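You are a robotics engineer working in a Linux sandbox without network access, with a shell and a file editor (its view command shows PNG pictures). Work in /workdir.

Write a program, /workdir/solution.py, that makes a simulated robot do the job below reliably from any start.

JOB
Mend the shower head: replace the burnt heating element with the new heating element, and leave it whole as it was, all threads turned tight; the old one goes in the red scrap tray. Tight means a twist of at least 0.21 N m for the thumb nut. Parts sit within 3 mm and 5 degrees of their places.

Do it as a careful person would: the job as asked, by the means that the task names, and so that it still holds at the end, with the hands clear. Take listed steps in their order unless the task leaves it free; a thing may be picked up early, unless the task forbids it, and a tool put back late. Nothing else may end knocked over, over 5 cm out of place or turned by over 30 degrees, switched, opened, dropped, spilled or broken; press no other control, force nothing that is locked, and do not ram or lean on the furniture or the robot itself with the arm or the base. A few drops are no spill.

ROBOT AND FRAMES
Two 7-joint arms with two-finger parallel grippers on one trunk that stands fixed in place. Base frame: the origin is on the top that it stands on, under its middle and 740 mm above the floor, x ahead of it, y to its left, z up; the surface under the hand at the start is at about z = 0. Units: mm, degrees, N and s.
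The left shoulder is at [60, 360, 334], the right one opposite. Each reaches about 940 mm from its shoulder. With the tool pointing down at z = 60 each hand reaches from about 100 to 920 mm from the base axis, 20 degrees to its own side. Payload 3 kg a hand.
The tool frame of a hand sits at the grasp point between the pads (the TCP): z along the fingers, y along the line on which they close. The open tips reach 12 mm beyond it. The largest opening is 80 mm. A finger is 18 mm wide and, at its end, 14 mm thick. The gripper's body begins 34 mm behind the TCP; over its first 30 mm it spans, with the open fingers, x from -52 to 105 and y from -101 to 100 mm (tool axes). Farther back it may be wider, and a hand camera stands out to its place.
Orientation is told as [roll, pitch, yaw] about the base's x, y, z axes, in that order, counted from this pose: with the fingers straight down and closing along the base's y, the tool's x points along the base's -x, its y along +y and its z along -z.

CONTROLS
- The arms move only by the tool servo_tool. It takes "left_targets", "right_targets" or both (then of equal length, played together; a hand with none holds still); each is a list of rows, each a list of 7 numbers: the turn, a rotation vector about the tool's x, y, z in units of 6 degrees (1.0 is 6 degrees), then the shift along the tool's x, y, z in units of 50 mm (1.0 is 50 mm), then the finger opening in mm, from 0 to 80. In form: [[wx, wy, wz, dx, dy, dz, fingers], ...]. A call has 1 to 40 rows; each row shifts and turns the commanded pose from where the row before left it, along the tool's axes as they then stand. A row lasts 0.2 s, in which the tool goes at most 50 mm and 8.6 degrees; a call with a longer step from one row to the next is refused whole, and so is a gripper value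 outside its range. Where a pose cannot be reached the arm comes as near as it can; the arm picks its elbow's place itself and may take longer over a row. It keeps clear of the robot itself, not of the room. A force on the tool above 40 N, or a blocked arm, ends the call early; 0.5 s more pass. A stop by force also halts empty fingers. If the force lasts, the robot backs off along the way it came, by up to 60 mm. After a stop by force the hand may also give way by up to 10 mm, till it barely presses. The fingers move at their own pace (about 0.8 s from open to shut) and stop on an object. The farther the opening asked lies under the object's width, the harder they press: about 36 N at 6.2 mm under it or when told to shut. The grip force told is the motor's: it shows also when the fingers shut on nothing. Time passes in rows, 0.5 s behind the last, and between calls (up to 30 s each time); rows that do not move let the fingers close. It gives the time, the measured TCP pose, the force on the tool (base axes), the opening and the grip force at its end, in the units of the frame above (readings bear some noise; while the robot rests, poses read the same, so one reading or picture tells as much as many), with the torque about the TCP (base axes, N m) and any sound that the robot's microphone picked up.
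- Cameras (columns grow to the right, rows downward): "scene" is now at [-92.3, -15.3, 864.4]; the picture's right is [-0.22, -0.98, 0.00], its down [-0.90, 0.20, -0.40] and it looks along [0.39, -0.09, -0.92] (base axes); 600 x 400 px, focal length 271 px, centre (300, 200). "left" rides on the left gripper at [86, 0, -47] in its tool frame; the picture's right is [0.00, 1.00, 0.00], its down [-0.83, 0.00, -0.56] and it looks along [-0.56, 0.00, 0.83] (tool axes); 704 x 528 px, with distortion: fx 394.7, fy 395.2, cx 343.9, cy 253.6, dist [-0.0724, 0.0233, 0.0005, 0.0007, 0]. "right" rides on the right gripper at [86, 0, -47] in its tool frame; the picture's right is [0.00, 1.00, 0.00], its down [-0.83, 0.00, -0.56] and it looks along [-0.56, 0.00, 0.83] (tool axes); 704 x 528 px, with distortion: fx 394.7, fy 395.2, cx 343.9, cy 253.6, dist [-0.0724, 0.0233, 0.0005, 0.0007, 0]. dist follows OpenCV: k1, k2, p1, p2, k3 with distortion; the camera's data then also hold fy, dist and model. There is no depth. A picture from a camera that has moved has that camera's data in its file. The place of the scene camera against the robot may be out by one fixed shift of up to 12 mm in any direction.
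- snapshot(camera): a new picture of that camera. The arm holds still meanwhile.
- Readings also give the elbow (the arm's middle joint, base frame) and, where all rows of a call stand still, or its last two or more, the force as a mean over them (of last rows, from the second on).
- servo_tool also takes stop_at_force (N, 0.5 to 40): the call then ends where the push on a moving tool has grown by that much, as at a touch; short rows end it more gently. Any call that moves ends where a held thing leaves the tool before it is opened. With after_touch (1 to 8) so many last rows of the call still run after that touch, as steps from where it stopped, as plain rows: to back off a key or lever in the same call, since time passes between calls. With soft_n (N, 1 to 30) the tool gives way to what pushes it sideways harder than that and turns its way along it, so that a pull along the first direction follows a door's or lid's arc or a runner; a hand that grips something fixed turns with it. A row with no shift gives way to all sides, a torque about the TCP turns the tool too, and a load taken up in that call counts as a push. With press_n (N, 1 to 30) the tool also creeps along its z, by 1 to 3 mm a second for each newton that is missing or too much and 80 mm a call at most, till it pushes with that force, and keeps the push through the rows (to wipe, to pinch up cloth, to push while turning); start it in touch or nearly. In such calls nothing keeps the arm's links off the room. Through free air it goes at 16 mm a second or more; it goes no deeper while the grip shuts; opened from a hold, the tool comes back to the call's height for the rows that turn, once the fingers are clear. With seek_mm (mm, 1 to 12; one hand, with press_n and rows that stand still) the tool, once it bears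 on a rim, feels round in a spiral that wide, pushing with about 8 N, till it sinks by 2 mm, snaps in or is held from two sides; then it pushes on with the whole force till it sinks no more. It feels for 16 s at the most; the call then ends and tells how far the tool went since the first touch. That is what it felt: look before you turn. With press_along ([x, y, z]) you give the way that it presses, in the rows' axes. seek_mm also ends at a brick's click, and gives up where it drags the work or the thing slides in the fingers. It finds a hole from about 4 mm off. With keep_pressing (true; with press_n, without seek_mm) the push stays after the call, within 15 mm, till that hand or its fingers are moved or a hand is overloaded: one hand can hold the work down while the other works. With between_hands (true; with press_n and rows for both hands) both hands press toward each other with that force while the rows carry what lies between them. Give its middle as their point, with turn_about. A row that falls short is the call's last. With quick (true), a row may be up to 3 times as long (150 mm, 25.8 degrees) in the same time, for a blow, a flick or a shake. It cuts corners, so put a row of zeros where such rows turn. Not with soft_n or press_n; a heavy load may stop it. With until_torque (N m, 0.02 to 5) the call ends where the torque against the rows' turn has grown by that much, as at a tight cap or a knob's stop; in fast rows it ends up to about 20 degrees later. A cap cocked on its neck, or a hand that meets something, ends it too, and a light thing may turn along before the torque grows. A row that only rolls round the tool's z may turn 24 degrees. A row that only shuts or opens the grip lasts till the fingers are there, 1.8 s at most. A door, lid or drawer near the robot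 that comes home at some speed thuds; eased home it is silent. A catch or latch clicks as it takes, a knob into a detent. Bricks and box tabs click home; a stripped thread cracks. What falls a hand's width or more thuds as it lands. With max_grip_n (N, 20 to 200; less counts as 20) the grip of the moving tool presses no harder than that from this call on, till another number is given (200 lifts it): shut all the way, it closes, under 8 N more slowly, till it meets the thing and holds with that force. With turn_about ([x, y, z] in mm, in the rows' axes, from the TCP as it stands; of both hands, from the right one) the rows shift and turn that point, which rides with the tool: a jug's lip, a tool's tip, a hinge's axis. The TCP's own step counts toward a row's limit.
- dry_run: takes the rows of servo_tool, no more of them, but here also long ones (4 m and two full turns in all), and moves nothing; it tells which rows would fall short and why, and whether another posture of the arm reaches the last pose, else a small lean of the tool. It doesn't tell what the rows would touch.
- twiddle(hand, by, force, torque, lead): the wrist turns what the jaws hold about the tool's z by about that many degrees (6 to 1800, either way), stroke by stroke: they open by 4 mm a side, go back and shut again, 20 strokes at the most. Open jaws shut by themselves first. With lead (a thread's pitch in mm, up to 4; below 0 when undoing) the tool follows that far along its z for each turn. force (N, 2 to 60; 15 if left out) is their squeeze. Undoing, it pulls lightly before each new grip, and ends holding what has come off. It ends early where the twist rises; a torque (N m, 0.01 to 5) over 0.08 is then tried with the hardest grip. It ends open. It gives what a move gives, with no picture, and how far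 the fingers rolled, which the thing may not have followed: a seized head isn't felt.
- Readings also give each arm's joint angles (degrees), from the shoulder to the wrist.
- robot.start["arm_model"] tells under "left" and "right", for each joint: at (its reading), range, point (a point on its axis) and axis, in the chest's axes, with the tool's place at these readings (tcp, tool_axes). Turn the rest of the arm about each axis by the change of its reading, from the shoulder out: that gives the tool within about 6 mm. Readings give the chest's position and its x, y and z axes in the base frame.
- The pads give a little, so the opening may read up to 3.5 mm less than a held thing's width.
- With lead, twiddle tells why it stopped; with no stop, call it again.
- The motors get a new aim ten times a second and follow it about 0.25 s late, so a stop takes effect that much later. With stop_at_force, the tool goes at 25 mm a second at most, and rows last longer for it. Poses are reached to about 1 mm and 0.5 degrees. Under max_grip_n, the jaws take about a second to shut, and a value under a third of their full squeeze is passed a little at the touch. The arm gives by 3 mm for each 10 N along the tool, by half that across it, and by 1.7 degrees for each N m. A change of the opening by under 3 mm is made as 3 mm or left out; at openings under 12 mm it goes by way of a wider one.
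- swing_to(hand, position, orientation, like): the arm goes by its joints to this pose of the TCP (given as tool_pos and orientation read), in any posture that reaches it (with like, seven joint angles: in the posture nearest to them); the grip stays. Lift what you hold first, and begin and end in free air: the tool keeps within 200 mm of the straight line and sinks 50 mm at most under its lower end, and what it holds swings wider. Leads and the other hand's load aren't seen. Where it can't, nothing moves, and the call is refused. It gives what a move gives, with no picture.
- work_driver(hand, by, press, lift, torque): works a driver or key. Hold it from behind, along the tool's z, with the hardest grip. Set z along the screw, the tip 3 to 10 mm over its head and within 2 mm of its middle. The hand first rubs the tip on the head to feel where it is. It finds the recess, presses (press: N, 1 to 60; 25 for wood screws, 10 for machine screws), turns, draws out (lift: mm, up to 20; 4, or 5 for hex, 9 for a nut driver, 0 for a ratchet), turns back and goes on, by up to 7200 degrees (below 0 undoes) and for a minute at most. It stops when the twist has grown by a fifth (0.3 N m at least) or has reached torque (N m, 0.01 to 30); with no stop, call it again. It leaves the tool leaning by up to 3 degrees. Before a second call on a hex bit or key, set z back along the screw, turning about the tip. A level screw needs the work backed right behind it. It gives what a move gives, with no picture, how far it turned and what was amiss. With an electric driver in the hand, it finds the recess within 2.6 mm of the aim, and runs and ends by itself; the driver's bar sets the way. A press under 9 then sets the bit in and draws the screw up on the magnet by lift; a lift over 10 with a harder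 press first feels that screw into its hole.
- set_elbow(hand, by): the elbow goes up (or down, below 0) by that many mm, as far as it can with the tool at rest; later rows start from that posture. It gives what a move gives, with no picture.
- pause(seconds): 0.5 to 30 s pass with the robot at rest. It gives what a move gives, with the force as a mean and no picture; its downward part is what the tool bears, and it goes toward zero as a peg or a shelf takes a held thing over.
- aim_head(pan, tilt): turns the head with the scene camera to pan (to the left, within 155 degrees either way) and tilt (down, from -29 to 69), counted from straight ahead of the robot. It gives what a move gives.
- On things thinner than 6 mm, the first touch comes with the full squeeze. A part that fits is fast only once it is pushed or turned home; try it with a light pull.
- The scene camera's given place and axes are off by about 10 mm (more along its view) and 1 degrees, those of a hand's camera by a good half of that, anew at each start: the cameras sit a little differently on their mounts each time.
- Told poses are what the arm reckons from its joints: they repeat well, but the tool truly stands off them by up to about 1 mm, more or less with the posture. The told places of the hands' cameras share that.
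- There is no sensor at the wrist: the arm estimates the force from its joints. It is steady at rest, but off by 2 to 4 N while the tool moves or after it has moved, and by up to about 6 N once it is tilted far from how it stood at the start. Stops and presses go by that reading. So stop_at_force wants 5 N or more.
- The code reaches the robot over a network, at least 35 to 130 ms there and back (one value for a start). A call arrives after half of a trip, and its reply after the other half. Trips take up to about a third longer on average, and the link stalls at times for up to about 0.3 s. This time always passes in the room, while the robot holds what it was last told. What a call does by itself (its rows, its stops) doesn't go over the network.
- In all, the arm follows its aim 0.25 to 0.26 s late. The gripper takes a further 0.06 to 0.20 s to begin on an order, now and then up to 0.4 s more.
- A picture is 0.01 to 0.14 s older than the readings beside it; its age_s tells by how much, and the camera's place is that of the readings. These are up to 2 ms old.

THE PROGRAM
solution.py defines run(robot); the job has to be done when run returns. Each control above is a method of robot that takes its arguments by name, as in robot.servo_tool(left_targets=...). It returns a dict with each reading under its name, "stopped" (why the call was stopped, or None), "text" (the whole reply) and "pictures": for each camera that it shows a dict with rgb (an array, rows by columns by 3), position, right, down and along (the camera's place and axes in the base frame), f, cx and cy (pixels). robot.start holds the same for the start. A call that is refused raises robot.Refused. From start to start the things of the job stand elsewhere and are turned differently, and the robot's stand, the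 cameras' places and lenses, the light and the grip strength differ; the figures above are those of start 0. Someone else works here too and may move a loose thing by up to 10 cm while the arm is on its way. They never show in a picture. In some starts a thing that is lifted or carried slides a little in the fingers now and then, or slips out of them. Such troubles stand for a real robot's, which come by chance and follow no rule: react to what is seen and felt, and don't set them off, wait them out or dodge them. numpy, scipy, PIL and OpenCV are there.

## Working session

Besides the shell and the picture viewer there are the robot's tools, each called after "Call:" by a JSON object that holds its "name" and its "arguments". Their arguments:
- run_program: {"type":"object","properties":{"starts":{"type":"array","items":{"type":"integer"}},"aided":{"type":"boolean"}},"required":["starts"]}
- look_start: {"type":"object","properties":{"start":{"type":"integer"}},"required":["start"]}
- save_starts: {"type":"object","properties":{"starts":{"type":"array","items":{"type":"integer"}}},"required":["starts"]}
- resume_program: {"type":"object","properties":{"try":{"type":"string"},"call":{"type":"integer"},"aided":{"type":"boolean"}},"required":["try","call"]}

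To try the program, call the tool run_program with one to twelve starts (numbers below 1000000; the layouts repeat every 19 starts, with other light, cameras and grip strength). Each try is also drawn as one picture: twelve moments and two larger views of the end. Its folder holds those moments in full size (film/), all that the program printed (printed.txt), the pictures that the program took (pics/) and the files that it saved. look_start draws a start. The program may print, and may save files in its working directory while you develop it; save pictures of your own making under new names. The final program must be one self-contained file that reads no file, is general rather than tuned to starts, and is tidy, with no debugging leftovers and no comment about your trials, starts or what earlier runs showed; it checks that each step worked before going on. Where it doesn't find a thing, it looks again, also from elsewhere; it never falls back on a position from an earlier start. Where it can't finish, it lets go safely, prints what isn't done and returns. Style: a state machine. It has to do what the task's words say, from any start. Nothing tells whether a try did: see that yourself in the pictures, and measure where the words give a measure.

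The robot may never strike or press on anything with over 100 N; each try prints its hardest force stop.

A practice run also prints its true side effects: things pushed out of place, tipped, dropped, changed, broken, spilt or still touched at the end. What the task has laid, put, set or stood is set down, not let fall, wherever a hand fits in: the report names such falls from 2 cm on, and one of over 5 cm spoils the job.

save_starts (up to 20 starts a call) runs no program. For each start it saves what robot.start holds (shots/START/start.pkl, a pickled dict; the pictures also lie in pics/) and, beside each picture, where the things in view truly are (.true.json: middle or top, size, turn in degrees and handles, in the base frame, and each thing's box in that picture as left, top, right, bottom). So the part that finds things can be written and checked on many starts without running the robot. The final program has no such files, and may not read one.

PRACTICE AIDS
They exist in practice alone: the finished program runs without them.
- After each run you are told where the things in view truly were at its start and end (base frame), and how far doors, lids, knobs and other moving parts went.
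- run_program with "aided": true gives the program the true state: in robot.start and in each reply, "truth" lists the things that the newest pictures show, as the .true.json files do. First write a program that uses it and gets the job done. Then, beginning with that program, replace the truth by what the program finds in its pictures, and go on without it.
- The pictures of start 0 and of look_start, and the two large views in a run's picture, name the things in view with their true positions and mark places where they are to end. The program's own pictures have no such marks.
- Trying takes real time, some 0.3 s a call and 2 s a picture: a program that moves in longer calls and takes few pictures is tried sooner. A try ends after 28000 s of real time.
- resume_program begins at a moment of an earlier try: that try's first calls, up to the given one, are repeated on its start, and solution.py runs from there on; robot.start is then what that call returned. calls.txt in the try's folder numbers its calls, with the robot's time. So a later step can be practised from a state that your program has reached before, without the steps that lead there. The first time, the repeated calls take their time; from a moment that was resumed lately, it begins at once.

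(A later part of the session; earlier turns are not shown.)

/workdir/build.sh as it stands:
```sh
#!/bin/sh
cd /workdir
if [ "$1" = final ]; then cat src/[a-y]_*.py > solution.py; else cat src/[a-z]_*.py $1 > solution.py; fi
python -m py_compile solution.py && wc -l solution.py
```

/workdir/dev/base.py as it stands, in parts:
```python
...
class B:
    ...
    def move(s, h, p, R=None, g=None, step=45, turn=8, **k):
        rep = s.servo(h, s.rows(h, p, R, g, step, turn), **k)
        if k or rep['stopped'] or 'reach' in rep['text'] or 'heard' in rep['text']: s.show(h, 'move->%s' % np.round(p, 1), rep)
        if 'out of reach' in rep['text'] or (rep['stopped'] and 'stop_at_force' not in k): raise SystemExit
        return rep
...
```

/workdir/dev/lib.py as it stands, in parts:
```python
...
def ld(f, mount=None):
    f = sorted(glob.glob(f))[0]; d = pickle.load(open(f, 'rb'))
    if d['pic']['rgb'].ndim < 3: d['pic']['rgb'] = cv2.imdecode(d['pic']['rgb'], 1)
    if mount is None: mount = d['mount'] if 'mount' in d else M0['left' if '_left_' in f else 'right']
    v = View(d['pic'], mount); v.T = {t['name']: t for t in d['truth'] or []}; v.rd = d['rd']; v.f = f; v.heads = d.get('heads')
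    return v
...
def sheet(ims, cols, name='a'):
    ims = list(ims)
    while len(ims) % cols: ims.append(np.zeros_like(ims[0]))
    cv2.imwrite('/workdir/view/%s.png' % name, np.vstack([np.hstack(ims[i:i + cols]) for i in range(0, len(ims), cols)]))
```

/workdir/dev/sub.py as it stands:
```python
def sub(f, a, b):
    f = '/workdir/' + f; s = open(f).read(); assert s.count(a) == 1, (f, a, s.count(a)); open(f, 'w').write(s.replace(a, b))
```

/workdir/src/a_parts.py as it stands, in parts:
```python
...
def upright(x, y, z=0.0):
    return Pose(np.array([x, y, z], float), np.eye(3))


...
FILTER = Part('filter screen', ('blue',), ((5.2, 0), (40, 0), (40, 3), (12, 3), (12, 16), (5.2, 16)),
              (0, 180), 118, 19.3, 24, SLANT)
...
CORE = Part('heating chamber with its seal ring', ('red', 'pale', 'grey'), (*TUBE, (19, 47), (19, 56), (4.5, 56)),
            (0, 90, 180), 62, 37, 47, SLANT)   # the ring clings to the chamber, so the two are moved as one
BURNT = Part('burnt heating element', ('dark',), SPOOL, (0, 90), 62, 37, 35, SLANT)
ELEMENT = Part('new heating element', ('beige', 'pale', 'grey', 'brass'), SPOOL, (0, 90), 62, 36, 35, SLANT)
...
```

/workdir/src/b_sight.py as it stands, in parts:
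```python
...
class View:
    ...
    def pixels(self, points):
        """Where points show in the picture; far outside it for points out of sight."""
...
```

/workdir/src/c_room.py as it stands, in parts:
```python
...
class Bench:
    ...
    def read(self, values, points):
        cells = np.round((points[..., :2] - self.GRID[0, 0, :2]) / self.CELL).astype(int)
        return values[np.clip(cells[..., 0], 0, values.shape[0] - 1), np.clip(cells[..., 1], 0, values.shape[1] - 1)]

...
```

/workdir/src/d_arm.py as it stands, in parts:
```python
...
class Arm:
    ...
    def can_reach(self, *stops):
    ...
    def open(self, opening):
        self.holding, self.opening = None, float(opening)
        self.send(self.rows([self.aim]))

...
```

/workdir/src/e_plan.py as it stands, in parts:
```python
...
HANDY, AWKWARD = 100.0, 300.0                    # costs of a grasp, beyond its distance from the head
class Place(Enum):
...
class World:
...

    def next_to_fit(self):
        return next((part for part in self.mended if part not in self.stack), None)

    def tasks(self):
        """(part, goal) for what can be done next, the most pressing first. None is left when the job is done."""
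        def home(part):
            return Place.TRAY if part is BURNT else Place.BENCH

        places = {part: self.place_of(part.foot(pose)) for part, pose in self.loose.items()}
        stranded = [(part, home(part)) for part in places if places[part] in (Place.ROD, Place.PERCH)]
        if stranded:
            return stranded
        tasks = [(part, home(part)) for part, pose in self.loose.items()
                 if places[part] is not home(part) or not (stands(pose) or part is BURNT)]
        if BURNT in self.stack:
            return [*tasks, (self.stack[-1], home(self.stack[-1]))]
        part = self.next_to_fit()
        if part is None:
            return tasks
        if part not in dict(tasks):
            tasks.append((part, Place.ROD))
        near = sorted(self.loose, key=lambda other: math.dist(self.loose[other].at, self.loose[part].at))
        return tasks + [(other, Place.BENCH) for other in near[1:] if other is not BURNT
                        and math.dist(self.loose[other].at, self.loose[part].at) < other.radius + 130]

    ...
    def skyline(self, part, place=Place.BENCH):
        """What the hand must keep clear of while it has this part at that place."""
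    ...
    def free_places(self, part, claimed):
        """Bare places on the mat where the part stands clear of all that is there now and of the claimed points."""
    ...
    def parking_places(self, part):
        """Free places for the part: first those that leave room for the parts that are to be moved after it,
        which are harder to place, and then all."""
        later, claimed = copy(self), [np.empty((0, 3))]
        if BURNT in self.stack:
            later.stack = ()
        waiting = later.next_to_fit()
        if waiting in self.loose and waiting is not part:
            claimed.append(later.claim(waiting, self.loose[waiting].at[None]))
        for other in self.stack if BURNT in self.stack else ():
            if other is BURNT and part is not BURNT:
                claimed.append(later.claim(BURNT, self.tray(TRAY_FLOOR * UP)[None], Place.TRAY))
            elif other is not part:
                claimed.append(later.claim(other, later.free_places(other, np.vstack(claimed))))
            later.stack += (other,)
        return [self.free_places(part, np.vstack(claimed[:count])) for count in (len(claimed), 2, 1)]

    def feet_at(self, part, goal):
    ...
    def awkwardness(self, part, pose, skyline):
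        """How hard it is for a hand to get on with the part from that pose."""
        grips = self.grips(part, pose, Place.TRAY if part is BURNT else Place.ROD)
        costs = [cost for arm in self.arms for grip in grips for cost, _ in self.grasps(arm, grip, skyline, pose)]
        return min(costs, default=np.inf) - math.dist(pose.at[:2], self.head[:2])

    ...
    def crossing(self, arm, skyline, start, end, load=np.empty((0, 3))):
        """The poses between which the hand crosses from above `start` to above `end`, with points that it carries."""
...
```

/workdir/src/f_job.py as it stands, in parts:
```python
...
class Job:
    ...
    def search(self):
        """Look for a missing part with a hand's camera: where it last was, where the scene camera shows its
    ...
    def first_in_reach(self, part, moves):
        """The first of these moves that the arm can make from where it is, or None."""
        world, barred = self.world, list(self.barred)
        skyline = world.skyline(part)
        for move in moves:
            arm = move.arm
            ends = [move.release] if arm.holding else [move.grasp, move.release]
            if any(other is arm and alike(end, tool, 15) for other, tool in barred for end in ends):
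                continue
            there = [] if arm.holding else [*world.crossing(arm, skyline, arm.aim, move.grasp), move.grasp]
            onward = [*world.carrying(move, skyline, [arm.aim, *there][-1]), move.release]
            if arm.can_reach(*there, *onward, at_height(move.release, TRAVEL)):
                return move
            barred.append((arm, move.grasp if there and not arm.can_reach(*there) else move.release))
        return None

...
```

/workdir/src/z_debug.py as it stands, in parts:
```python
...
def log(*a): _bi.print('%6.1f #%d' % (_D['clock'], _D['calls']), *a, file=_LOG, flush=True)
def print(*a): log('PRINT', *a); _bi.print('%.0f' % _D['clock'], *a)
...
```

```bash
cd /workdir; cat > /tmp/e.py <<'E'
exec(open('/workdir/dev/sub.py').read())
sub('src/f_job.py',"""            barred.append((arm, move.grasp if there and not arm.can_reach(*there) else move.release))
""","""            for end in ends:
                if not arm.can_reach(*world.crossing(arm, skyline, arm.aim, end), end):
                    barred.append((arm, end))
                    break
""")
sub('src/e_plan.py',"""        return [self.free_places(part, np.vstack(claimed[:count])) for count in (len(claimed), 2, 1)]
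""","""        counts = sorted({len(claimed), len(claimed[:2]), 1}, reverse=True)
        return [self.free_places(part, np.vstack(claimed[:count])) for count in counts]
""")
sub('src/e_plan.py',"""        if BURNT in self.stack:
            return [*tasks, (self.stack[-1], home(self.stack[-1]))]
""","""        if BURNT in self.stack:
            if self.awkwardness(ELEMENT, self.loose[ELEMENT], self.stripped().skyline(ELEMENT)) > AWKWARD:
                tasks.append((ELEMENT, Place.BENCH))   # set it ready while there is still room
            return [*tasks, (self.stack[-1], home(self.stack[-1]))]
""")
sub('src/e_plan.py',"""        later, claimed = copy(self), [np.empty((0, 3))]
        if BURNT in self.stack:
            later.stack = ()
""","""        later, claimed = self.stripped(), [np.empty((0, 3))]
""")
sub('src/e_plan.py',"""    def next_to_fit(self):
""","""    def stripped(self):
        \"\"\"A copy in which the taking apart is over.\"\"\"
        later = copy(self)
        if BURNT in self.stack:
            later.stack = ()
        return later

    def next_to_fit(self):
""")
E
python /tmp/e.py; python dev/t5.py 1 6 7 11 12 14 | cut -c1-200; sed -n '/def parking_places/,/def feet_at/p' src/e_plan.py
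```

```text
1|Rca 241|Rnu 170|Rhe 466|Lsc 272|Lri 226|Rel 321|Rel 315|Lri 220|Lsc 272|Rhe 466|Rnu 170|Rca 391|6.0
6|Lca 333|Lnu 304|Lhe 429|Rsc 253|Rri 173|Rel 294|Lel 372|Rri 173|Rsc 253|Lhe 429|Lnu 304|Lca 330|5.7
7|Rca 194|Rnu 218|Rhe 537|Lsc 312|Rri 254|Rel 332|Rel 492|Lri 377|Lsc 307|Rhe 537|Rnu 218|Rca 194|6.4
11|Rel 1304|Rca 529|Rnu 353|Lhe 1002|Rsc 494|Lri 330|Lel 323|Lel 574|Lri 330|Rsc 458|Lhe 1002|Rnu 350|Rca 505|7.5
12|Rel 1127|Lca 306|Lnu 250|Lhe 411|Rsc 198|Rri 171|Rel 299|Rel 601|Rri 171|Rsc 198|Lhe 411|Lnu 250|Lca 306|4.1
14|Lel 1093|Lca 191|Rnu 210|Lhe 347|Rsc 216|Rri 197|Rel 313|Rel 445|Rri 197|Rsc 213|Lhe 347|Rnu 210|Lca 191|7.3
    def parking_places(self, part):
        """Free places for the part: first those that leave room for the parts that are to be moved after it,
        which are harder to place, and then all."""
        later, claimed = self.stripped(), [np.empty((0, 3))]
        waiting = later.next_to_fit()
        if waiting in self.loose and waiting is not part:
            claimed.append(later.claim(waiting, self.loose[waiting].at[None]))
        for other in self.stack if BURNT in self.stack else ():
            if other is BURNT and part is not BURNT:
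                claimed.append(later.claim(BURNT, self.tray(TRAY_FLOOR * UP)[None], Place.TRAY))
            elif other is not part:
                claimed.append(later.claim(other, later.free_places(other, np.vstack(claimed))))
            later.stack += (other,)
        counts = sorted({len(claimed), len(claimed[:2]), 1}, reverse=True)
        return [self.free_places(part, np.vstack(claimed[:count])) for count in counts]

    def feet_at(self, part, goal):
```

```bash
cd /workdir; ./build.sh; awk 'length>120{print FILENAME": "FNR": "length}' src/[a-y]_*.py
```

```text
1704 solution.py
```

Call:
{"name": "run_program", "arguments": {"starts": [49,68,50,51,52,53,54,55,56,58,64,71], "aided": true}}

```text
start 49: the program ran to its end; ended at 895 s after 574 calls; force stops 0; side effects: none; picture: runs/061_start49/film.png
truly, at the start (base frame, mm): heating element middle [84.0, 156.0, 21.0], turned -111.0 degrees; spray head middle [220.0, 140.0, 120.0], turned -90.0 degrees; thumb nut middle [220.0, 140.0, 158.0], turned -90.0 degrees; end cap middle [220.0, 140.0, 175.0], turned -90.0 degrees; scrap top [270.0, -160.0, 4.0], turned -90.0 degrees; washer tin middle [590.0, 600.0, 159.0], turned -90.0 degrees; grease tin middle [590.0, 730.0, 139.0], turned -90.0 degrees; shower leaflet middle [501.0, 130.0, 133.0], turned -97.0 degrees
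truly, at the end (base frame, mm): spray head middle [220.0, 140.0, 120.0], turned 135.0 degrees; thumb nut middle [220.0, 140.0, 158.0], turned -48.0 degrees; end cap middle [220.0, 140.0, 175.0], turned -24.0 degrees; burnt heating element middle [263.0, -154.0, 25.0], turned -74.0 degrees; scrap top [270.0, -160.0, 4.0], turned -90.0 degrees; putty tin middle [590.0, -380.0, 146.0], turned -90.0 degrees
895 The shower head is mended, and the burnt element lies in the scrap tray.

start 68: the program ran to its end; ended at 895 s after 499 calls; force stops 0; side effects: none; picture: runs/061_start68/film.png
truly, at the start (base frame, mm): heating element middle [84.0, 156.0, 21.0], turned -111.0 degrees; spray head middle [220.0, 140.0, 120.0], turned -90.0 degrees; thumb nut middle [220.0, 140.0, 158.0], turned -90.0 degrees; end cap middle [220.0, 140.0, 175.0], turned -90.0 degrees; scrap top [270.0, -160.0, 4.0], turned -90.0 degrees; washer tin middle [590.0, 600.0, 159.0], turned -90.0 degrees; shower leaflet middle [501.0, 130.0, 133.0], turned -97.0 degrees; grease tin middle [590.0, 730.0, 139.0], turned -90.0 degrees
truly, at the end (base frame, mm): spray head middle [220.0, 140.0, 120.0], turned -95.0 degrees; thumb nut middle [220.0, 140.0, 158.0], turned -153.0 degrees; end cap middle [220.0, 140.0, 175.0], turned -89.0 degrees; burnt heating element middle [268.0, -168.0, 25.0], turned -69.0 degrees; scrap top [270.0, -160.0, 4.0], turned -90.0 degrees; putty tin middle [590.0, -380.0, 146.0], turned -90.0 degrees
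259 thumb nut: it slipped out of the fingers
895 The shower head is mended, and the burnt element lies in the scrap tray.

start 50: the program ran to its end; ended at 855 s after 463 calls; force stops 0; side effects: none; picture: runs/061_start50/film.png
truly, at the start (base frame, mm): heating element middle [96.0, 147.0, 21.0], turned -9.0 degrees; spray head middle [270.0, -210.0, 120.0], turned -90.0 degrees; thumb nut middle [270.0, -210.0, 158.0], turned -90.0 degrees; end cap middle [270.0, -210.0, 175.0], turned -90.0 degrees; scrap top [320.0, -510.0, 4.0], turned -90.0 degrees; shower leaflet middle [590.0, -189.0, 133.0], turned -100.0 degrees; red scrap tray middle [320.0, -510.0, 14.0], turned -90.0 degrees; putty tin middle [640.0, -730.0, 146.0], turned -90.0 degrees; washer tin middle [640.0, 250.0, 159.0], turned -90.0 degrees
truly, at the end (base frame, mm): spray head middle [271.0, -210.0, 120.0], turned -83.0 degrees; thumb nut middle [270.0, -210.0, 158.0], turned -1.0 degrees; end cap middle [270.0, -210.0, 175.0], turned -83.0 degrees; burnt heating element middle [314.0, -506.0, 25.0], turned -154.0 degrees; scrap top [320.0, -510.0, 4.0], turned -90.0 degrees
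613 spray head: it slipped out of the fingers
855 The shower head is mended, and the burnt element lies in the scrap tray.

start 51: the program ran to its end; ended at 841 s after 485 calls; force stops 0; side effects: none; picture: runs/061_start51/film.png
truly, at the start (base frame, mm): heating element middle [384.0, 290.0, 21.0], turned -13.0 degrees; spray head middle [270.0, -10.0, 120.0], turned -90.0 degrees; thumb nut middle [270.0, -10.0, 158.0], turned -90.0 degrees; end cap middle [270.0, -10.0, 175.0], turned -90.0 degrees; scrap top [320.0, -310.0, 4.0], turned -90.0 degrees; washer tin middle [640.0, 450.0, 159.0], turned -90.0 degrees; shower leaflet middle [560.0, -9.0, 133.0], turned -92.0 degrees; putty tin middle [640.0, -530.0, 146.0], turned -90.0 degrees; red scrap tray middle [320.0, -310.0, 14.0], turned -90.0 degrees
truly, at the end (base frame, mm): spray head middle [270.0, -10.0, 120.0], turned -83.0 degrees; thumb nut middle [270.0, -10.0, 158.0], turned -7.0 degrees; end cap middle [270.0, -10.0, 175.0], turned -99.0 degrees; burnt heating element middle [317.0, -307.0, 25.0], turned -142.0 degrees; scrap top [320.0, -310.0, 4.0], turned -90.0 degrees
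416 new heating element: it slipped out of the fingers
841 The shower head is mended, and the burnt element lies in the scrap tray.

start 52: the program ran to its end; ended at 831 s after 420 calls; force stops 0; side effects: none; picture: runs/061_start52/film.png
truly, at the start (base frame, mm): heating element middle [144.0, -50.0, 21.0], turned 17.0 degrees; spray head middle [270.0, -10.0, 120.0], turned -90.0 degrees; thumb nut middle [270.0, -10.0, 158.0], turned -90.0 degrees; end cap middle [270.0, -10.0, 175.0], turned -90.0 degrees; scrap top [320.0, -310.0, 4.0], turned -90.0 degrees; shower leaflet middle [598.0, -4.0, 133.0], turned -93.0 degrees; putty tin middle [640.0, -530.0, 146.0], turned -90.0 degrees
truly, at the end (base frame, mm): spray head middle [270.0, -10.0, 120.0], turned -91.0 degrees; thumb nut middle [270.0, -10.0, 158.0], turned -7.0 degrees; end cap middle [270.0, -10.0, 175.0], turned -94.0 degrees; burnt heating element middle [318.0, -308.0, 25.0], turned -138.0 degrees; scrap top [320.0, -310.0, 4.0], turned -90.0 degrees
831 The shower head is mended, and the burnt element lies in the scrap tray.

start 53: the program ran to its end; ended at 768 s after 406 calls; force stops 0; side effects: none; picture: runs/061_start53/film.png
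truly, at the start (base frame, mm): heating element middle [137.0, 157.0, 21.0], turned -158.0 degrees; spray head middle [270.0, -110.0, 120.0], turned -90.0 degrees; thumb nut middle [270.0, -110.0, 158.0], turned -90.0 degrees; end cap middle [270.0, -110.0, 175.0], turned -90.0 degrees; scrap top [320.0, -410.0, 4.0], turned -90.0 degrees; shower leaflet middle [549.0, -91.0, 133.0], turned -93.0 degrees; putty tin middle [640.0, -630.0, 146.0], turned -90.0 degrees
truly, at the end (base frame, mm): spray head middle [270.0, -110.0, 120.0], turned -89.0 degrees; thumb nut middle [270.0, -110.0, 158.0], turned 38.0 degrees; end cap middle [270.0, -110.0, 175.0], turned -91.0 degrees; burnt heating element middle [306.0, -405.0, 25.0], turned -156.0 degrees; scrap top [320.0, -410.0, 4.0], turned -90.0 degrees
768 The shower head is mended, and the burnt element lies in the scrap tray.

start 54: the program ran to its end; ended at 819 s after 422 calls; force stops 0; side effects: none; picture: runs/061_start54/film.png
truly, at the start (base frame, mm): heating element middle [296.0, 148.0, 21.0], turned 115.0 degrees; spray head middle [220.0, -10.0, 120.0], turned -90.0 degrees; thumb nut middle [220.0, -10.0, 158.0], turned -90.0 degrees; end cap middle [220.0, -10.0, 175.0], turned -90.0 degrees; scrap top [270.0, -310.0, 4.0], turned -90.0 degrees; putty tin middle [590.0, -530.0, 146.0], turned -90.0 degrees; shower leaflet middle [575.0, -4.0, 133.0], turned -86.0 degrees; washer tin middle [590.0, 450.0, 159.0], turned -90.0 degrees
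truly, at the end (base frame, mm): spray head middle [220.0, -11.0, 120.0], turned -90.0 degrees; thumb nut middle [220.0, -10.0, 158.0], turned -38.0 degrees; end cap middle [220.0, -10.0, 175.0], turned -120.0 degrees; burnt heating element middle [265.0, -306.0, 25.0], turned -8.0 degrees; scrap top [270.0, -310.0, 4.0], turned -90.0 degrees; washer tin middle [590.0, 450.0, 159.0], turned -90.0 degrees
818 The shower head is mended, and the burnt element lies in the scrap tray.

start 55: the program ran to its end; ended at 732 s after 380 calls; force stops 0; side effects: none; picture: runs/061_start55/film.png
truly, at the start (base frame, mm): heating element middle [190.0, 199.0, 21.0], turned 161.0 degrees; spray head middle [270.0, 40.0, 120.0], turned -90.0 degrees; thumb nut middle [270.0, 40.0, 158.0], turned -90.0 degrees; end cap middle [270.0, 40.0, 175.0], turned -90.0 degrees; scrap top [320.0, -260.0, 4.0], turned -90.0 degrees; washer tin middle [640.0, 500.0, 159.0], turned -90.0 degrees; shower leaflet middle [563.0, 42.0, 133.0], turned -92.0 degrees; putty tin middle [640.0, -480.0, 146.0], turned -90.0 degrees
truly, at the end (base frame, mm): spray head middle [271.0, 40.0, 120.0], turned -79.0 degrees; thumb nut middle [270.0, 40.0, 158.0], turned 137.0 degrees; end cap middle [270.0, 40.0, 175.0], turned -90.0 degrees; burnt heating element middle [307.0, -260.0, 25.0], turned -143.0 degrees; scrap top [320.0, -260.0, 4.0], turned -90.0 degrees
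732 The shower head is mended, and the burnt element lies in the scrap tray.

start 56: the program ran to its end; ended at 736 s after 378 calls; force stops 0; side effects: none; picture: runs/061_start56/film.png
truly, at the start (base frame, mm): heating element middle [205.0, 195.0, 21.0], turned -19.0 degrees; spray head middle [270.0, -10.0, 120.0], turned -90.0 degrees; thumb nut middle [270.0, -10.0, 158.0], turned -90.0 degrees; end cap middle [270.0, -10.0, 175.0], turned -90.0 degrees; scrap top [320.0, -310.0, 4.0], turned -90.0 degrees; putty tin middle [640.0, -530.0, 146.0], turned -90.0 degrees; washer tin middle [640.0, 450.0, 159.0], turned -90.0 degrees; shower leaflet middle [556.0, 8.0, 133.0], turned -85.0 degrees; red scrap tray middle [320.0, -310.0, 14.0], turned -90.0 degrees
truly, at the end (base frame, mm): spray head middle [270.0, -10.0, 120.0], turned -89.0 degrees; thumb nut middle [270.0, -10.0, 158.0], turned 142.0 degrees; end cap middle [270.0, -10.0, 175.0], turned -93.0 degrees; burnt heating element middle [316.0, -306.0, 25.0], turned -143.0 degrees; scrap top [320.0, -310.0, 4.0], turned -90.0 degrees
736 The shower head is mended, and the burnt element lies in the scrap tray.

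start 58: the program ran to its end; ended at 795 s after 435 calls; force stops 1, the hardest at 40 N; side effects: none; picture: runs/061_start58/film.png
truly, at the start (base frame, mm): heating element middle [209.0, 197.0, 21.0], turned 29.0 degrees; spray head middle [270.0, 90.0, 120.0], turned -90.0 degrees; thumb nut middle [270.0, 90.0, 158.0], turned -90.0 degrees; end cap middle [270.0, 90.0, 175.0], turned -90.0 degrees; scrap top [320.0, -210.0, 4.0], turned -90.0 degrees; shower leaflet middle [610.0, 81.0, 133.0], turned -100.0 degrees; washer tin middle [640.0, 550.0, 159.0], turned -90.0 degrees
truly, at the end (base frame, mm): filter screen middle [270.0, 91.0, 126.0], turned -89.0 degrees; spray head middle [270.0, 90.0, 120.0], turned -138.0 degrees; thumb nut middle [270.0, 90.0, 158.0], turned 3.0 degrees; end cap middle [270.0, 90.0, 175.0], turned -105.0 degrees; burnt heating element middle [316.0, -205.0, 25.0], turned -94.0 degrees; scrap top [320.0, -210.0, 4.0], turned -90.0 degrees
795 The shower head is mended, and the burnt element lies in the scrap tray.

start 64: the program ran to its end; ended at 749 s after 428 calls; force stops 0; side effects: none; picture: runs/061_start64/film.png
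truly, at the start (base frame, mm): heating element middle [84.0, 168.0, 21.0], turned 29.0 degrees; spray head middle [270.0, 90.0, 120.0], turned -90.0 degrees; thumb nut middle [270.0, 90.0, 158.0], turned -90.0 degrees; end cap middle [270.0, 90.0, 175.0], turned -90.0 degrees; scrap top [320.0, -210.0, 4.0], turned -90.0 degrees; putty tin middle [640.0, -430.0, 146.0], turned -90.0 degrees; washer tin middle [640.0, 550.0, 159.0], turned -90.0 degrees; shower leaflet middle [543.0, 102.0, 133.0], turned -97.0 degrees
truly, at the end (base frame, mm): filter screen middle [269.0, 90.0, 126.0], turned -77.0 degrees; spray head middle [270.0, 90.0, 120.0], turned -93.0 degrees; thumb nut middle [270.0, 90.0, 158.0], turned 15.0 degrees; end cap middle [270.0, 90.0, 175.0], turned -90.0 degrees; burnt heating element middle [316.0, -210.0, 25.0], turned -160.0 degrees; scrap top [320.0, -210.0, 4.0], turned -90.0 degrees
749 The shower head is mended, and the burnt element lies in the scrap tray.

start 71: the program ran to its end; ended at 871 s after 449 calls; force stops 2, the hardest at 40 N; side effects: none; picture: runs/061_start71/film.png
truly, at the start (base frame, mm): heating element middle [144.0, -50.0, 21.0], turned 17.0 degrees; spray head middle [270.0, -10.0, 120.0], turned -90.0 degrees; thumb nut middle [270.0, -10.0, 158.0], turned -90.0 degrees; end cap middle [270.0, -10.0, 175.0], turned -90.0 degrees; scrap top [320.0, -310.0, 4.0], turned -90.0 degrees; putty tin middle [640.0, -530.0, 146.0], turned -90.0 degrees; shower leaflet middle [598.0, -4.0, 133.0], turned -93.0 degrees; red scrap tray middle [320.0, -310.0, 14.0], turned -90.0 degrees
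truly, at the end (base frame, mm): spray head middle [270.0, -10.0, 120.0], turned -147.0 degrees; thumb nut middle [270.0, -10.0, 158.0], turned -10.0 degrees; end cap middle [270.0, -10.0, 175.0], turned -89.0 degrees; burnt heating element middle [315.0, -305.0, 25.0], turned -137.0 degrees; scrap top [320.0, -310.0, 4.0], turned -90.0 degrees
134 end cap: it slipped out of the fingers
319 spray head: it slipped out of the fingers
870 The shower head is mended, and the burnt element lies in the scrap tray.
```

```bash
cd /workdir; cat > dev/audit.py <<'E'
import sys,re,glob,os
for run in sys.argv[1:]:
  for d in sorted(glob.glob('/workdir/runs/%s_start*'%run),key=lambda d:int(d.split('start')[1])):
    L=open(d+'/log.txt').read().split('\n'); out=[]; goal=None; state=None; tz=[]; ev=[]; last=''
    for i,l in enumerate(L):
        if '  move ' in l: goal='ROD' in l; name=l.split('  move ')[1].split(' ROD')[0]
        m=re.match(r'\s*[\d.]+ #\d+ ([A-Z_]{3,}) ',l)
        if m and m[1]!='PRINT':
            if state=='SCREW' and m[1]=='LET_GO': out.append('Tz%.2f'%(tz[-1]))
            state=m[1]
        if ' Tz ' in l: tz.append(float(l.split(' Tz ')[1].split()[0])); last=l
        if state=='LET_GO' and goal and ' best ' in l:
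            t=re.search(r'TRUE \[(.*?)\] foot (\S+) tilt (\S+)',l); out.append('%s/%s'%(t[2].replace('.0',''),t[3]) if t else '?')
        if 'heard: snap' in l and state in('PRESS','FIT'): out.append('snap')
        if 'leant on' in l: ev.append('LEAN '+l[:8])
        if 'PRINT' in l and 'mended' not in l:
            nxt=next((x for x in L[i:] if ' best ' in x and 'TRUE' in x),'')
            ev.append('\n      %s [%s] at %s -> %s'%(l.split('PRINT')[1][:50]+l[:7],state,re.search(r'p (\[.*?\])',last)[1],nxt.split('TRUE')[-1]))
    print(os.path.basename(d),*out,*ev)
E
python dev/audit.py 059 061
```

```text
059_start38 62/0 62/0 118/0 88/0 Tz0.48 152/0 snap 166/0 
       spray head: the fingers shut to 0 mm 527.3  [GRASP] at [409.7, 179.4, 64.5] ->  [351.0, 189.0, 32.0] foot 0.0 tilt 0
059_start39 62/0 62/0 118/0 88/0 Tz0.36 152/0 snap 166/0
059_start40 62/0 62/0 118/0 88/0 Tz0.40 152/0 snap 166/0 
       spray head: it slipped out of the fingers 547.2  [CARRY] at [411.6, 541.8, 311.1] ->  [408.0, 541.0, 32.0] foot 0.0 tilt 0
059_start41 62/0 62/0 118/0 88/0 Tz0.54 152/0 snap 166/0
059_start42 62/0 62/0 118/0 88/0 Tz0.29 152/0 snap 166/0 
       thumb nut: it slipped out of the fingers 208.6  [CARRY] at [265.9, 161.3, 204.1] ->  [128.0, 157.0, 21.0] foot 0.0 tilt 0 
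       The new heating element has been moved. 217.4  [LOOK_ROUND] at [379.6, -360.5, 539.9] ->  [128.0, 157.0, 21.0] foot 0.0 tilt 0
059_start43 62/0 62/0 118/0 88/0 Tz0.45 152/0 snap 166/0
059_start44 62/0 62/0 118/0 88/0 Tz0.44 152/0 snap 166/0
059_start45 62/0 62/0 118/0 88/0 Tz0.50 152/0 snap 166/0
059_start46 62/0 62/0 118/0 88/0 Tz0.32 152/0 snap 166/0 
       filter screen: it slipped out of the fingers 511.4  [CARRY] at [189.8, 221.5, 146.7] ->  [186.0, 221.0, 8.0] foot 0.0 tilt 0 
       thumb nut: it slipped out of the fingers 640.7  [CARRY] at [276.5, -136.9, 203.3] ->  [276.0, -173.0, 6.0] foot 0.0 tilt 0
059_start47 62/0 62/0 118/0 88/0 Tz0.41 152/0 snap 166/0
059_start48 62/0 62/0 118/0 88/0 Tz0.45 152/0 snap 166/0
059_start49 
       no hand can get at the new heating element 410.6  [CHOOSE] at [380.7, 360.4, 540.2] ->  
       Given up: no hand can get at the new heating elem 410.6  [GIVE_UP] at [380.7, 360.4, 540.2] ->  
       Not in the head: new heating element, heating cha 410.6  [GIVE_UP] at [380.7, 360.4, 540.2] -> 
061_start49 62/0 62/0 118/0 88/0 Tz0.42 152/0 snap 166/0
061_start50 62/0 62/0 118/0 88/0 Tz0.71 152/0 snap 166/0 
       spray head: it slipped out of the fingers 613.1  [CARRY] at [449.7, 260.5, 180.1] ->  [422.0, 201.0, 32.0] foot 0.0 tilt 0
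061_start51 ? ? 118/0 88/0 Tz0.44 152/0 snap 166/0 
       new heating element: it slipped out of the finger 415.6  [CARRY] at [384.3, 289.1, 135.1] ->  [410.0, 321.0, 16.0] foot -7.0 tilt 90
061_start52 62/0 62/0 118/0 88/0 Tz0.65 152/0 snap 166/0
061_start53 62/0 62/0 118/0 88/0 Tz0.41 152/0 snap 166/0
061_start54 62/0 62/0 109/0 88/0 Tz0.56 152/0 snap 166/0
061_start55 62/0 62/0 118/0 88/0 Tz0.66 152/0 snap 166/0
061_start56 62/0 62/0 118/0 88/0 Tz0.49 152/0 snap 166/0
061_start58 62/0 62/0 118/0 88/0 Tz0.46 152/0 snap 166/0
061_start64 62/0 62/0 118/0 88/0 Tz0.44 152/0 snap 166/0
061_start68 62/0 62/0 118/0 88/0 Tz0.60 152/0 snap 166/0 
       thumb nut: it slipped out of the fingers 258.9  [CARRY] at [245.2, 95.6, 203.9] ->  [235.0, 109.0, 144.0] foot 138.0 tilt 0
061_start71 62/0 62/0 118/0 88/0 Tz0.42 152/0 snap 166/0 
       end cap: it slipped out of the fingers 133.8  [SET_DOWN] at [349.8, -180.7, 29.8] ->  [352.0, -181.0, 9.0] foot 0.0 tilt 0 
       spray head: it slipped out of the fingers 318.9  [SET_DOWN] at [170.4, -181.3, 75.4] ->  [188.0, -178.0, 32.0] foot 0.0 tilt 0
```

```bash
cd /workdir; grep -n " best \|  move " runs/061_start54/log.txt | cut -c1-190 | sed -n '14,40p'; echo; grep " best \|  move " runs/061_start51/log.txt | awk '$1>400 && $1<600' | cut -c1-190; for s in 42 46; do grep -B12 "LET_GO thumb" runs/059_start$s/log.txt | tail -13 | sed 's/.*o \[/[/; s/F \[.*\] Tz/Tz/' | cut -c1-60 | tr '\n' '|'; echo; done
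```

```text
248: 397.1 #210   move new heating element ROD right [293.9 144.4  36. ] [47. 10.] -> [219.3  -9.9  98. ] [ 47. -25.] cost 240 cpu 0.1
252: 403.4 #212    best ting element [295.1 147.8  21. ] lean 0 1.05 | [224.2 184.3  17.5] lean 90 0.47 TRUE [296.0, 148.0, 21.0] foot 0.0 tilt 0
271: 440.2 #226    best ting element [219.3  -9.6  82.7] lean 0 0.76 | [219.1 -11.3 142.1] lean 0 0.40 TRUE [220.0, -10.0, 83.0] foot 62.0 tilt 0
278: 446.7 #233   move heating chamber with its seal ring ROD left [ 330.1 -139.3   37. ] [ 47. -30.] -> [219.3  -9.9  99. ] [47. 25.] cost 243 cpu 0.1
282: 452.6 #235    best ts seal ring [ 329.9 -139.3   28. ] lean 0 1.14 | [ 328.3 -138.3   28. ] lean 180 0.73 TRUE [331.0, -140.0, 24.0] foot 0.0 tilt 0
307: 530.9 #255    best ts seal ring [219.2 -10.4  90.6] lean 0 0.75 | [325.8  34.9  23.5] lean 90 0.48 TRUE [220.0, -11.0, 86.0] foot 62.0 tilt 0
314: 537.6 #262   move filter screen ROD right [170.3 199.4  19.3] [ 47. -75.] -> [219.3  -9.9 137.3] [47.  0.] cost 261 cpu 0.1
318: 544.5 #264    best ilter screen [170.3 199.4   8. ] lean 0 1.15 | [171.2 199.2   8. ] lean 180 0.86 TRUE [171.0, 200.0, 8.0] foot 0.0 tilt 0
337: 577.2 #278    best ilter screen [219.1 -11.7 128.8] lean 1 0.98 | [218.3 -12.6 134.8] lean 1 0.89 TRUE [220.0, -11.0, 117.0] foot 109.0 tilt 0
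344: 583.4 #285   move spray head ROD left [  89.9 -160.    64.2] [0. 0.] -> [219.3  -9.9 152.2] [0. 0.] cost 646 cpu 0.1
348: 590.0 #287    best spray head [  90.  -160.1   32. ] lean 0 0.78 | [  98.3 -157.3   56. ] lean 90 0.41 TRUE [90.0, -160.0, 32.0] foot 0.0 tilt 0
367: 624.9 #301    best spray head [219.3 -10.1 119.5] lean 0 0.74 | [219.6  -9.6 126. ] lean 1 0.62 TRUE [220.0, -11.0, 120.0] foot 88.0 tilt 0
373: 629.7 #306   move thumb nut ROD left [ 370.1 -221.    13.7] [ 0. 40.] -> [219.3  -9.9 165.7] [0. 0.] cost 435 cpu 0.1
377: 636.4 #308    best thumb nut [ 369.5 -221.     5.9] lean 0 0.97 | [ 362.5 -216.4   15.6] lean 90 0.67 TRUE [370.0, -221.0, 6.0] foot 0.0 tilt 0
468: 763.9 #393    best thumb nut [219.7  -9.8 157.5] lean 0 1.02 | [218.   -8.9 160.7] lean 0 0.87 TRUE [220.0, -10.0, 158.0] foot 152.0 tilt 0
474: 768.7 #398   move end cap ROD right [308.2 259.4  14. ] [0. 0.] -> [219.3  -9.9 180. ] [0. 0.] cost 451 cpu 0.1
478: 775.9 #400    best end cap [308.6 259.5   8.9] lean 0 1.11 | [308.4 259.8  10.5] lean 141 0.91 TRUE [309.0, 260.0, 9.0] foot 0.0 tilt 0
502: 813.5 #418    best end cap [218.9 -10.6 174.9] lean 0 1.07 | [218.  -12.6 180.1] lean 0 0.83 TRUE [220.0, -10.0, 175.0] foot 166.0 tilt 0

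 404.4 #214    best ting element [383.5 290.   21. ] lean 0 1.05 | [381.2 292.   17.5] lean 90 0.38 TRUE [384.0, 290.0, 21.0] foot 0.0 tilt 0
 428.7 #230    best ting element [409.4 320.9  17.5] lean 90 0.91 | [407.3 316.   21. ] lean 0 0.66 TRUE [410.0, 321.0, 16.0] foot -7.0 tilt 90
 430.9 #233    best ting element [409.  321.   17.5] lean 90 0.98 | [407.3 316.   21. ] lean 0 0.66 TRUE [410.0, 321.0, 16.0] foot -7.0 tilt 90
 430.9 #233    best ting element [409.  321.   17.5] lean 90 0.98 | [407.3 316.   21. ] lean 0 0.66 TRUE [410.0, 321.0, 16.0] foot -7.0 tilt 90
 434.5 #276   move new heating element BENCH left [409.  321.   22.5] [-25.   50.5] -> [310.  500.   26.1] [50. 60.] cost 1498 cpu 1.0
 442.8 #278    best ting element [410.6 321.2  17.5] lean 90 0.72 | [404.9 321.2  21. ] lean 0 0.41 TRUE [410.0, 321.0, 16.0] foot -7.0 tilt 90
 467.1 #289    best ting element [311.  506.1  21. ] lean 0 1.03 | [312.2 510.   17.5] lean 90 0.48 TRUE [312.0, 506.0, 21.0] foot 0.0 tilt 180
 474.1 #296   move new heating element ROD left [311.  506.1  36. ] [47. 55.] -> [269.5 -10.2  98. ] [47. 15.] cost 559 cpu 0.1
 479.6 #298    best ting element [311.3 506.   21. ] lean 0 1.01 | [379.9 524.2  17.5] lean 90 0.39 TRUE [312.0, 506.0, 21.0] foot 0.0 tilt 180
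 522.6 #312    best ting element [269.1 -10.8  82.9] lean 0 0.76 | [268.6 -10.2 154.8] lean 1 0.36 None
 529.2 #319   move heating chamber with its seal ring ROD left [ 189.9 -180.    37. ] [47. 60.] -> [269.5 -10.2  99. ] [47. 15.] cost 232 cpu 0.1
 535.8 #321    best ts seal ring [ 189.7 -179.8   28. ] lean 0 1.12 | [ 188.5 -181.2   28. ] lean 180 0.70 None
 568.8 #333    best ts seal ring [269.4 -10.7  90. ] lean 0 0.91 | [269.5 -10.5 146.4] lean 0 0.42 None
 575.4 #340   move filter screen ROD right [229.5 261.3  19.3] [ 47. -80.] -> [269.5 -10.2 137.3] [47.  0.] cost 322 cpu 0.1
 582.6 #342    best ilter screen [229.2 261.4   8. ] lean 0 1.06 | [230.  261.3   8. ] lean 180 0.86 TRUE [230.0, 262.0, 8.0] foot 0.0 tilt 0
[-0.1, 0.3, -73.0] Tz -0.12 gap 31.3 |[-0.1, 0.3, -72.5] Tz -0.11 gap 43.2 |[0.1, 0.1, 122.9] Tz -0.13 gap 43.2 |[0.0, 0.1, 107.2] Tz -0.05 gap 43.2 |[0.1, 0.1, 107.2] Tz -0.04 gap 31.3 |[0.1, 0.1, 104.3] Tz 0.03 gap 31.3 |[0.0, 0.1, 101.4] Tz 0.06 gap 30.9 |[0.0, 0.1, 98.6] Tz 0.02 gap 30.9 |[0.0, 0.0, 95.3] Tz 0.02 gap 30.3 |[0.1, 0.0, 92.5] Tz 0.05 gap 29.9 |[0.1, 0.1, 89.4] Tz -0.01 gap 29.6 |[0.2, 0.1, 87.0] Tz 0.29 gap 29.6 | 823.1 #578 LET_GO thumb nut|
[0.1, 0.0, 116.0] Tz -0.12 gap 42.8 |[0.0, 0.0, 100.5] Tz -0.11 gap 42.8 |[0.0, 0.0, 100.4] Tz -0.15 gap 31.3 |[0.0, 0.0, 97.7] Tz -0.07 gap 30.9 |[0.0, 0.0, 94.4] Tz -0.07 gap 30.6 |[0.0, -0.1, 91.3] Tz -0.17 gap 30.3 |[0.0, 0.0, 88.3] Tz -0.17 gap 29.6 |[0.0, 0.0, 86.0] Tz 0.05 gap 29.2 |[0.0, 0.0, 83.1] Tz 0.17 gap 29.2 |[0.0, 0.0, 80.0] Tz 0.16 gap 29.2 |[0.0, 0.0, 77.0] Tz 0.15 gap 29.6 |[0.0, 0.0, 74.3] Tz 0.32 gap 30.3 | 801.7 #439 LET_GO thumb nut|
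```

```bash
cd /workdir; grep -l -i crack runs/*/log.txt runs/*/printed.txt 2>/dev/null | head; grep "snap my" runs/061_start54/log.txt | awk '$1>520 && $1<630' | cut -c1-90; grep "snap my" runs/061_start51/log.txt | awk '$1>400 && $1<570'| cut -c1-90; cat > /tmp/a.py <<'E'
exec(open('/workdir/dev/lib.py').read())
for f in sorted(glob.glob('/workdir/runs/061_start54/my*let_go*'))[-6:-2]+sorted(glob.glob('/workdir/runs/061_start51/my*let_go*'))[-6:-3]:
    v=ld(f); print(os.path.basename(f),[(n,t.get('centre'),t.get('tilt')) for n,t in v.T.items() if any(k in n for k in ('seal','cham','filter','elem'))])
E
python /tmp/a.py; dev/lg 061 54 470 578 170 | grep -v "swing\|CHOOSE"
```

```text
 530.9 #255     snap my027_left_let_go_heating-chamber-with-its-seal-ring
 537.6 #261     snap my028_scene_look_round_
 544.5 #264     snap my029_right_approach_filter-screen
 577.2 #278     snap my030_right_let_go_filter-screen
 583.4 #284     snap my031_scene_look_round_
 590.0 #287     snap my032_left_approach_spray-head
 624.9 #301     snap my033_left_let_go_spray-head
 629.7 #305     snap my034_scene_look_round_
 404.4 #214     snap my023_right_approach_new-heating-element
 425.5 #226     snap my024_scene_look_round_
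 425.5 #227     snap my025_scene_search_
 428.7 #230     snap my026_left_search_
 430.9 #233     snap my027_left_search_
 442.8 #278     snap my028_left_approach_new-heating-element
 467.1 #289     snap my029_left_let_go_new-heating-element
 474.1 #295     snap my030_scene_look_round_
 479.6 #298     snap my031_left_approach_new-heating-element
 522.6 #312     snap my032_left_let_go_new-heating-element
 529.2 #318     snap my033_scene_look_round_
 535.8 #321     snap my034_left_approach_heating-chamber-with-its-seal-ring
 568.8 #333     snap my035_left_let_go_heating-chamber-with-its-seal-ring
my024_right_let_go_new-heating-element.pkl [('heating element', [220.0, -10.0, 83.0], 0), ('heating chamber', [331.0, -140.0, 24.0], 0), ('seal ring', [330.0, -140.0, 52.0], 0), ('filter screen', [171.0, 200.0, 8.0], 0), ('burnt heating element', [265.0, -306.0, 25.0], 0)]
my027_left_let_go_heating-chamber-with-its-seal-ring.pkl [('heating element', [220.0, -10.0, 83.0], 0), ('heating chamber', [220.0, -11.0, 86.0], 0), ('seal ring', [214.0, 24.0, 80.0], 64), ('filter screen', [171.0, 200.0, 8.0], 0), ('burnt heating element', [265.0, -306.0, 25.0], 0)]
my030_right_let_go_filter-screen.pkl [('heating element', [220.0, -10.0, 83.0], 0), ('heating chamber', [220.0, -11.0, 86.0], 0), ('seal ring', [214.0, 24.0, 80.0], 64), ('filter screen', [220.0, -11.0, 117.0], 0), ('burnt heating element', [265.0, -306.0, 25.0], 0)]
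my033_left_let_go_spray-head.pkl [('seal ring', [214.0, 24.0, 80.0], 64), ('filter screen', [220.0, -11.0, 117.0], 0), ('burnt heating element', [265.0, -306.0, 25.0], 0)]
my032_left_let_go_new-heating-element.pkl []
my035_left_let_go_heating-chamber-with-its-seal-ring.pkl []
my038_right_let_go_filter-screen.pkl [('heating chamber', [270.0, -10.0, 86.0], 0), ('seal ring', [270.0, -10.0, 114.0], 0), ('filter screen', [270.0, -9.0, 126.0], 0), ('burnt heating element', [317.0, -307.0, 25.0], 0)]
 477.0 #243 l 40 {'saf': 6.0} p [219.9,-10.9,151.0] o [0.2,47.1,-41.4] F [0.0,0.9,0.2] Tz 0.31 gap 45.8 
 483.9 #244 l 3 {'press_n': 8,'seek_mm': 4} p [220.3,-10.9,106.6] o [-0.3,48.3,-41.9] F [-0.4,1.4,1.4] Tz 0.27 gap 45.8 the left tool went since the first touch: [0.6,0.2
 485.3 #245 l 4 p [220.2,-10.5,108.3] o [0.2,47.2,-41.6] F [-1.0,0.0,-0.7] Tz 0.15 gap 45.8 
 486.5 #246 l 9 {'saf': 6.0} p [220.4,-10.8,106.8] o [0.2,47.2,-41.6] F [-1.5,0.0,0.7] Tz 0.25 gap 45.8 
 503.7 #247 l 3 {'press_n': 8,'seek_mm': 4} p [220.7,-11.6,106.5] o [0.1,48.0,-41.0] F [-3.5,13.9,12.0] Tz 0.25 gap 45.8 the left tool went since the first touch: [0.2,-0
 505.9 #248 l 8 p [220.9,-11.7,122.9] o [-0.5,46.9,-42.0] F [0.5,9.0,-3.9] Tz 0.06 gap 45.8 
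 507.0 #249 l 18 {'saf': 6.0} p [220.9,-11.7,122.6] o [-0.6,46.8,-42.0] F [0.6,4.3,-1.1] Tz 0.3 gap 45.8 
 525.2 #250 l 3 {'press_n': 8,'seek_mm': 4} p [220.1,-10.9,106.4] o [0.1,47.3,-41.4] F [0.8,0.9,0.7] Tz 0.32 gap 45.8 the left tool went since the first touch: [-0.6,0.5,
 526.6 #251 l 4 p [220.1,-10.8,108.4] o [0.1,47.3,-41.4] F [0.3,0.8,-0.2] Tz 0.31 gap 45.8 
 527.7 #252 l 9 {'saf': 6.0} p [220.1,-11.1,106.3] o [0.1,47.4,-41.4] F [-0.1,0.5,0.6] Tz 0.3 gap 45.8 
 527.7 #252 LET_GO core
 529.1 #253 l 1 p [220.1,-11.1,106.2] o [0.1,47.4,-41.4] F [-0.2,0.6,0.2] Tz 0.31 gap 63.7 
 530.9 #254 l 6 p [219.9,-11.2,181.3] o [0.1,47.1,-41.4] F [-1.0,0.5,-0.8] Tz 0.23 gap 63.7 
 530.9 #255 best ts seal ring [219.2 -10.4 90.6] lean 0 0.75 | [325.8 34.9 23.5] lean 90 0.48 TRUE [220.0,-11.0,86.0] foot 62.0 tilt 0
 530.9 #255 LOOK_ROUND core
 533.1 #257 l 4 p [220.3,-11.3,225.4] o [0.1,47.1,-41.4] F [-0.3,0.0,0.6] Tz 0.18 gap 63.7 
 536.7 #259 l 15 p [380.5,360.5,540.3] o [0.0,-0.2,-0.1] F [1.5,-0.4,-1.9] Tz 0.02 gap 79.8 
 537.6 #262 move filter screen ROD right [170.3 199.4 19.3] [ 47. -75.] -> [219.3 -9.9 137.3] [47. 0.] cost 261 cpu 0.1
 537.6 #262 APPROACH filter screen
 544.5 #263 r 28 p [167.9,196.8,92.1] o [0.0,47.0,4.3] F [2.3,1.2,-2.0] Tz 0.09 gap 41.1 
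 544.5 #264 best ilter screen [170.3 199.4 8. ] lean 0 1.15 | [171.2 199.2 8. ] lean 180 0.86 TRUE [171.0,200.0,8.0] foot 0.0 tilt 0
 544.5 #264 GRASP filter screen
 548.5 #265 r 16 {'saf': 10} p [170.3,198.5,29.3] o [-0.1,47.0,3.7] F [0.9,2.3,-1.4] Tz 0.09 gap 41.1 
 550.3 #266 r 6 {'saf': 10} p [170.5,198.0,18.9] o [-0.1,47.0,3.7] F [2.0,2.5,-1.8] Tz 0.37 gap 41.1 
 551.4 #267 r 1 {'max_grip_n': 200} p [170.5,198.0,18.9] o [-0.1,47.0,3.7] F [2.0,2.4,-1.5] Tz 0.37 gap 22.6 
 551.4 #267 CARRY filter screen
 553.2 #268 r 6 p [170.0,198.5,30.9] o [-0.1,47.0,3.8] F [0.6,1.8,-1.8] Tz -0.03 gap 22.6 
 556.0 #269 r 11 p [169.6,198.7,209.2] o [-0.1,47.0,3.7] F [1.4,1.3,-1.7] Tz 0.05 gap 22.6 
 558.6 #270 r 10 p [219.9,-11.0,210.1] o [0.1,47.1,65.6] F [1.1,2.9,-0.9] Tz 0.02 gap 22.6 
 558.6 #270 FIT filter screen
 559.9 #271 r 4 p [218.9,-9.8,205.2] o [0.1,47.1,65.6] F [0.7,1.5,-0.8] Tz -0.01 gap 22.6 
 564.2 #272 r 38 {'saf': 6.0} p [219.3,-9.8,171.8] o [0.1,47.1,65.5] F [2.1,2.0,-0.2] Tz 0.01 gap 22.6 
 572.1 #273 r 3 {'press_n': 8,'seek_mm': 4} p [220.2,-11.1,130.2] o [0.1,47.1,65.6] F [0.3,0.9,-0.7] Tz 0.23 gap 22.6 the right tool went since the first touch: [1.0,-1.3
 573.5 #274 r 4 p [220.2,-11.1,132.0] o [0.1,47.1,65.5] F [0.7,0.1,-1.3] Tz 0.07 gap 22.6 
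 574.5 #275 r 2 {'saf': 6.0} p [220.1,-11.1,130.0] o [0.1,47.1,65.6] F [-0.9,-0.2,2.5] Tz 0.2 gap 22.6 
 574.5 #275 LET_GO filter screen
 575.5 #276 r 1 p [219.9,-11.1,129.1] o [0.1,47.1,65.6] F [0.0,0.8,-0.6] Tz 0.11 gap 40.6 
 577.2 #277 r 6 p [219.6,-10.8,204.3] o [0.2,47.1,65.6] F [0.9,0.6,0.0] Tz -0.16 gap 40.6 
 577.2 #278 best ilter screen [219.1 -11.7 128.8] lean 1 0.98 | [218.3 -12.6 134.8] lean 1 0.89 TRUE [220.0,-11.0,117.0] foot 109.0 tilt 0
 577.2 #278 LOOK_ROUND filter screen
```

```bash
cd /workdir; dev/lg 061 54 446 478 200 | grep -v "swing\|CHOOSE"; cat > /tmp/a.py <<'E'
exec(open('/workdir/dev/lib.py').read())
ims=[]
for pat,part,pose in (('my026*',CORE,upright(330,-139.5)),('my027*',CORE,upright(220,-10,62)),('my030*',FILTER,upright(220,-11,109))):
    v=ld('/workdir/runs/061_start54/'+pat); print({n:(t.get('centre'),t.get('tilt')) for n,t in v.T.items() if 'seal' in n or 'cham' in n})
    c=v.pixels(pose(part.middle)); r=110; s=400/(2*r); A=np.array([[s,0,200-s*c[0]],[0,s,200-s*c[1]]])
    ims.append(cv2.rotate(cv2.warpAffine(np.ascontiguousarray(v.rgb[:,:,::-1]),A,(400,400),flags=cv2.INTER_CUBIC),cv2.ROTATE_180))
sheet(ims,3)
E
python /tmp/a.py
```

```text
 446.7 #233 move core ROD left [ 330.1 -139.3 37. ] [ 47. -30.] -> [219.3 -9.9 99. ] [47. 25.] cost 243 cpu 0.1
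 446.7 #233 APPROACH core
 452.6 #234 l 24 p [331.5,-139.6,111.2] o [0.0,47.2,-91.5] F [-2.1,1.3,0.4] Tz 0.01 gap 63.7 
 452.6 #235 best ts seal ring [ 329.9 -139.3 28. ] lean 0 1.14 | [ 328.3 -138.3 28. ] lean 180 0.73 TRUE [331.0,-140.0,24.0] foot 0.0 tilt 0
 452.6 #235 GRASP core
 457.2 #236 l 17 {'saf': 10} p [330.0,-140.0,46.5] o [-0.1,47.1,-91.5] F [-1.9,1.7,0.1] Tz 0.01 gap 63.7 
 459.0 #237 l 6 {'saf': 10} p [329.8,-139.8,37.0] o [-0.1,47.1,-91.5] F [-1.9,0.9,0.1] Tz -0.05 gap 63.7 
 460.7 #238 l 1 {'max_grip_n': 200} p [329.9,-139.8,37.0] o [0.0,47.1,-91.5] F [-2.0,0.6,0.0] Tz -0.04 gap 46.3 
 460.7 #238 CARRY core
 462.5 #239 l 6 p [330.3,-139.8,48.9] o [0.0,47.1,-91.5] F [-1.5,1.7,-0.6] Tz 0.07 gap 45.8 
 465.3 #240 l 11 p [329.7,-139.4,227.0] o [-0.1,47.1,-91.5] F [-1.1,0.5,-0.7] Tz -0.03 gap 45.8 
 467.6 #241 l 9 p [220.6,-10.9,226.5] o [0.3,47.0,-41.4] F [-0.1,-0.6,-1.0] Tz 0.07 gap 45.8 
 467.6 #241 FIT core
 469.0 #242 l 4 p [219.6,-10.6,222.7] o [0.2,47.1,-41.4] F [-0.4,-0.2,-0.6] Tz 0.08 gap 45.8 
 477.0 #243 l 40 {'saf': 6.0} p [219.9,-10.9,151.0] o [0.2,47.1,-41.4] F [0.0,0.9,0.2] Tz 0.31 gap 45.8 
{'heating chamber': ([331.0, -140.0, 24.0], 0), 'seal ring': ([330.0, -140.0, 52.0], 0)}
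{'heating chamber': ([220.0, -11.0, 86.0], 0), 'seal ring': ([214.0, 24.0, 80.0], 64)}
{'heating chamber': ([220.0, -11.0, 86.0], 0), 'seal ring': ([214.0, 24.0, 80.0], 64)}
```

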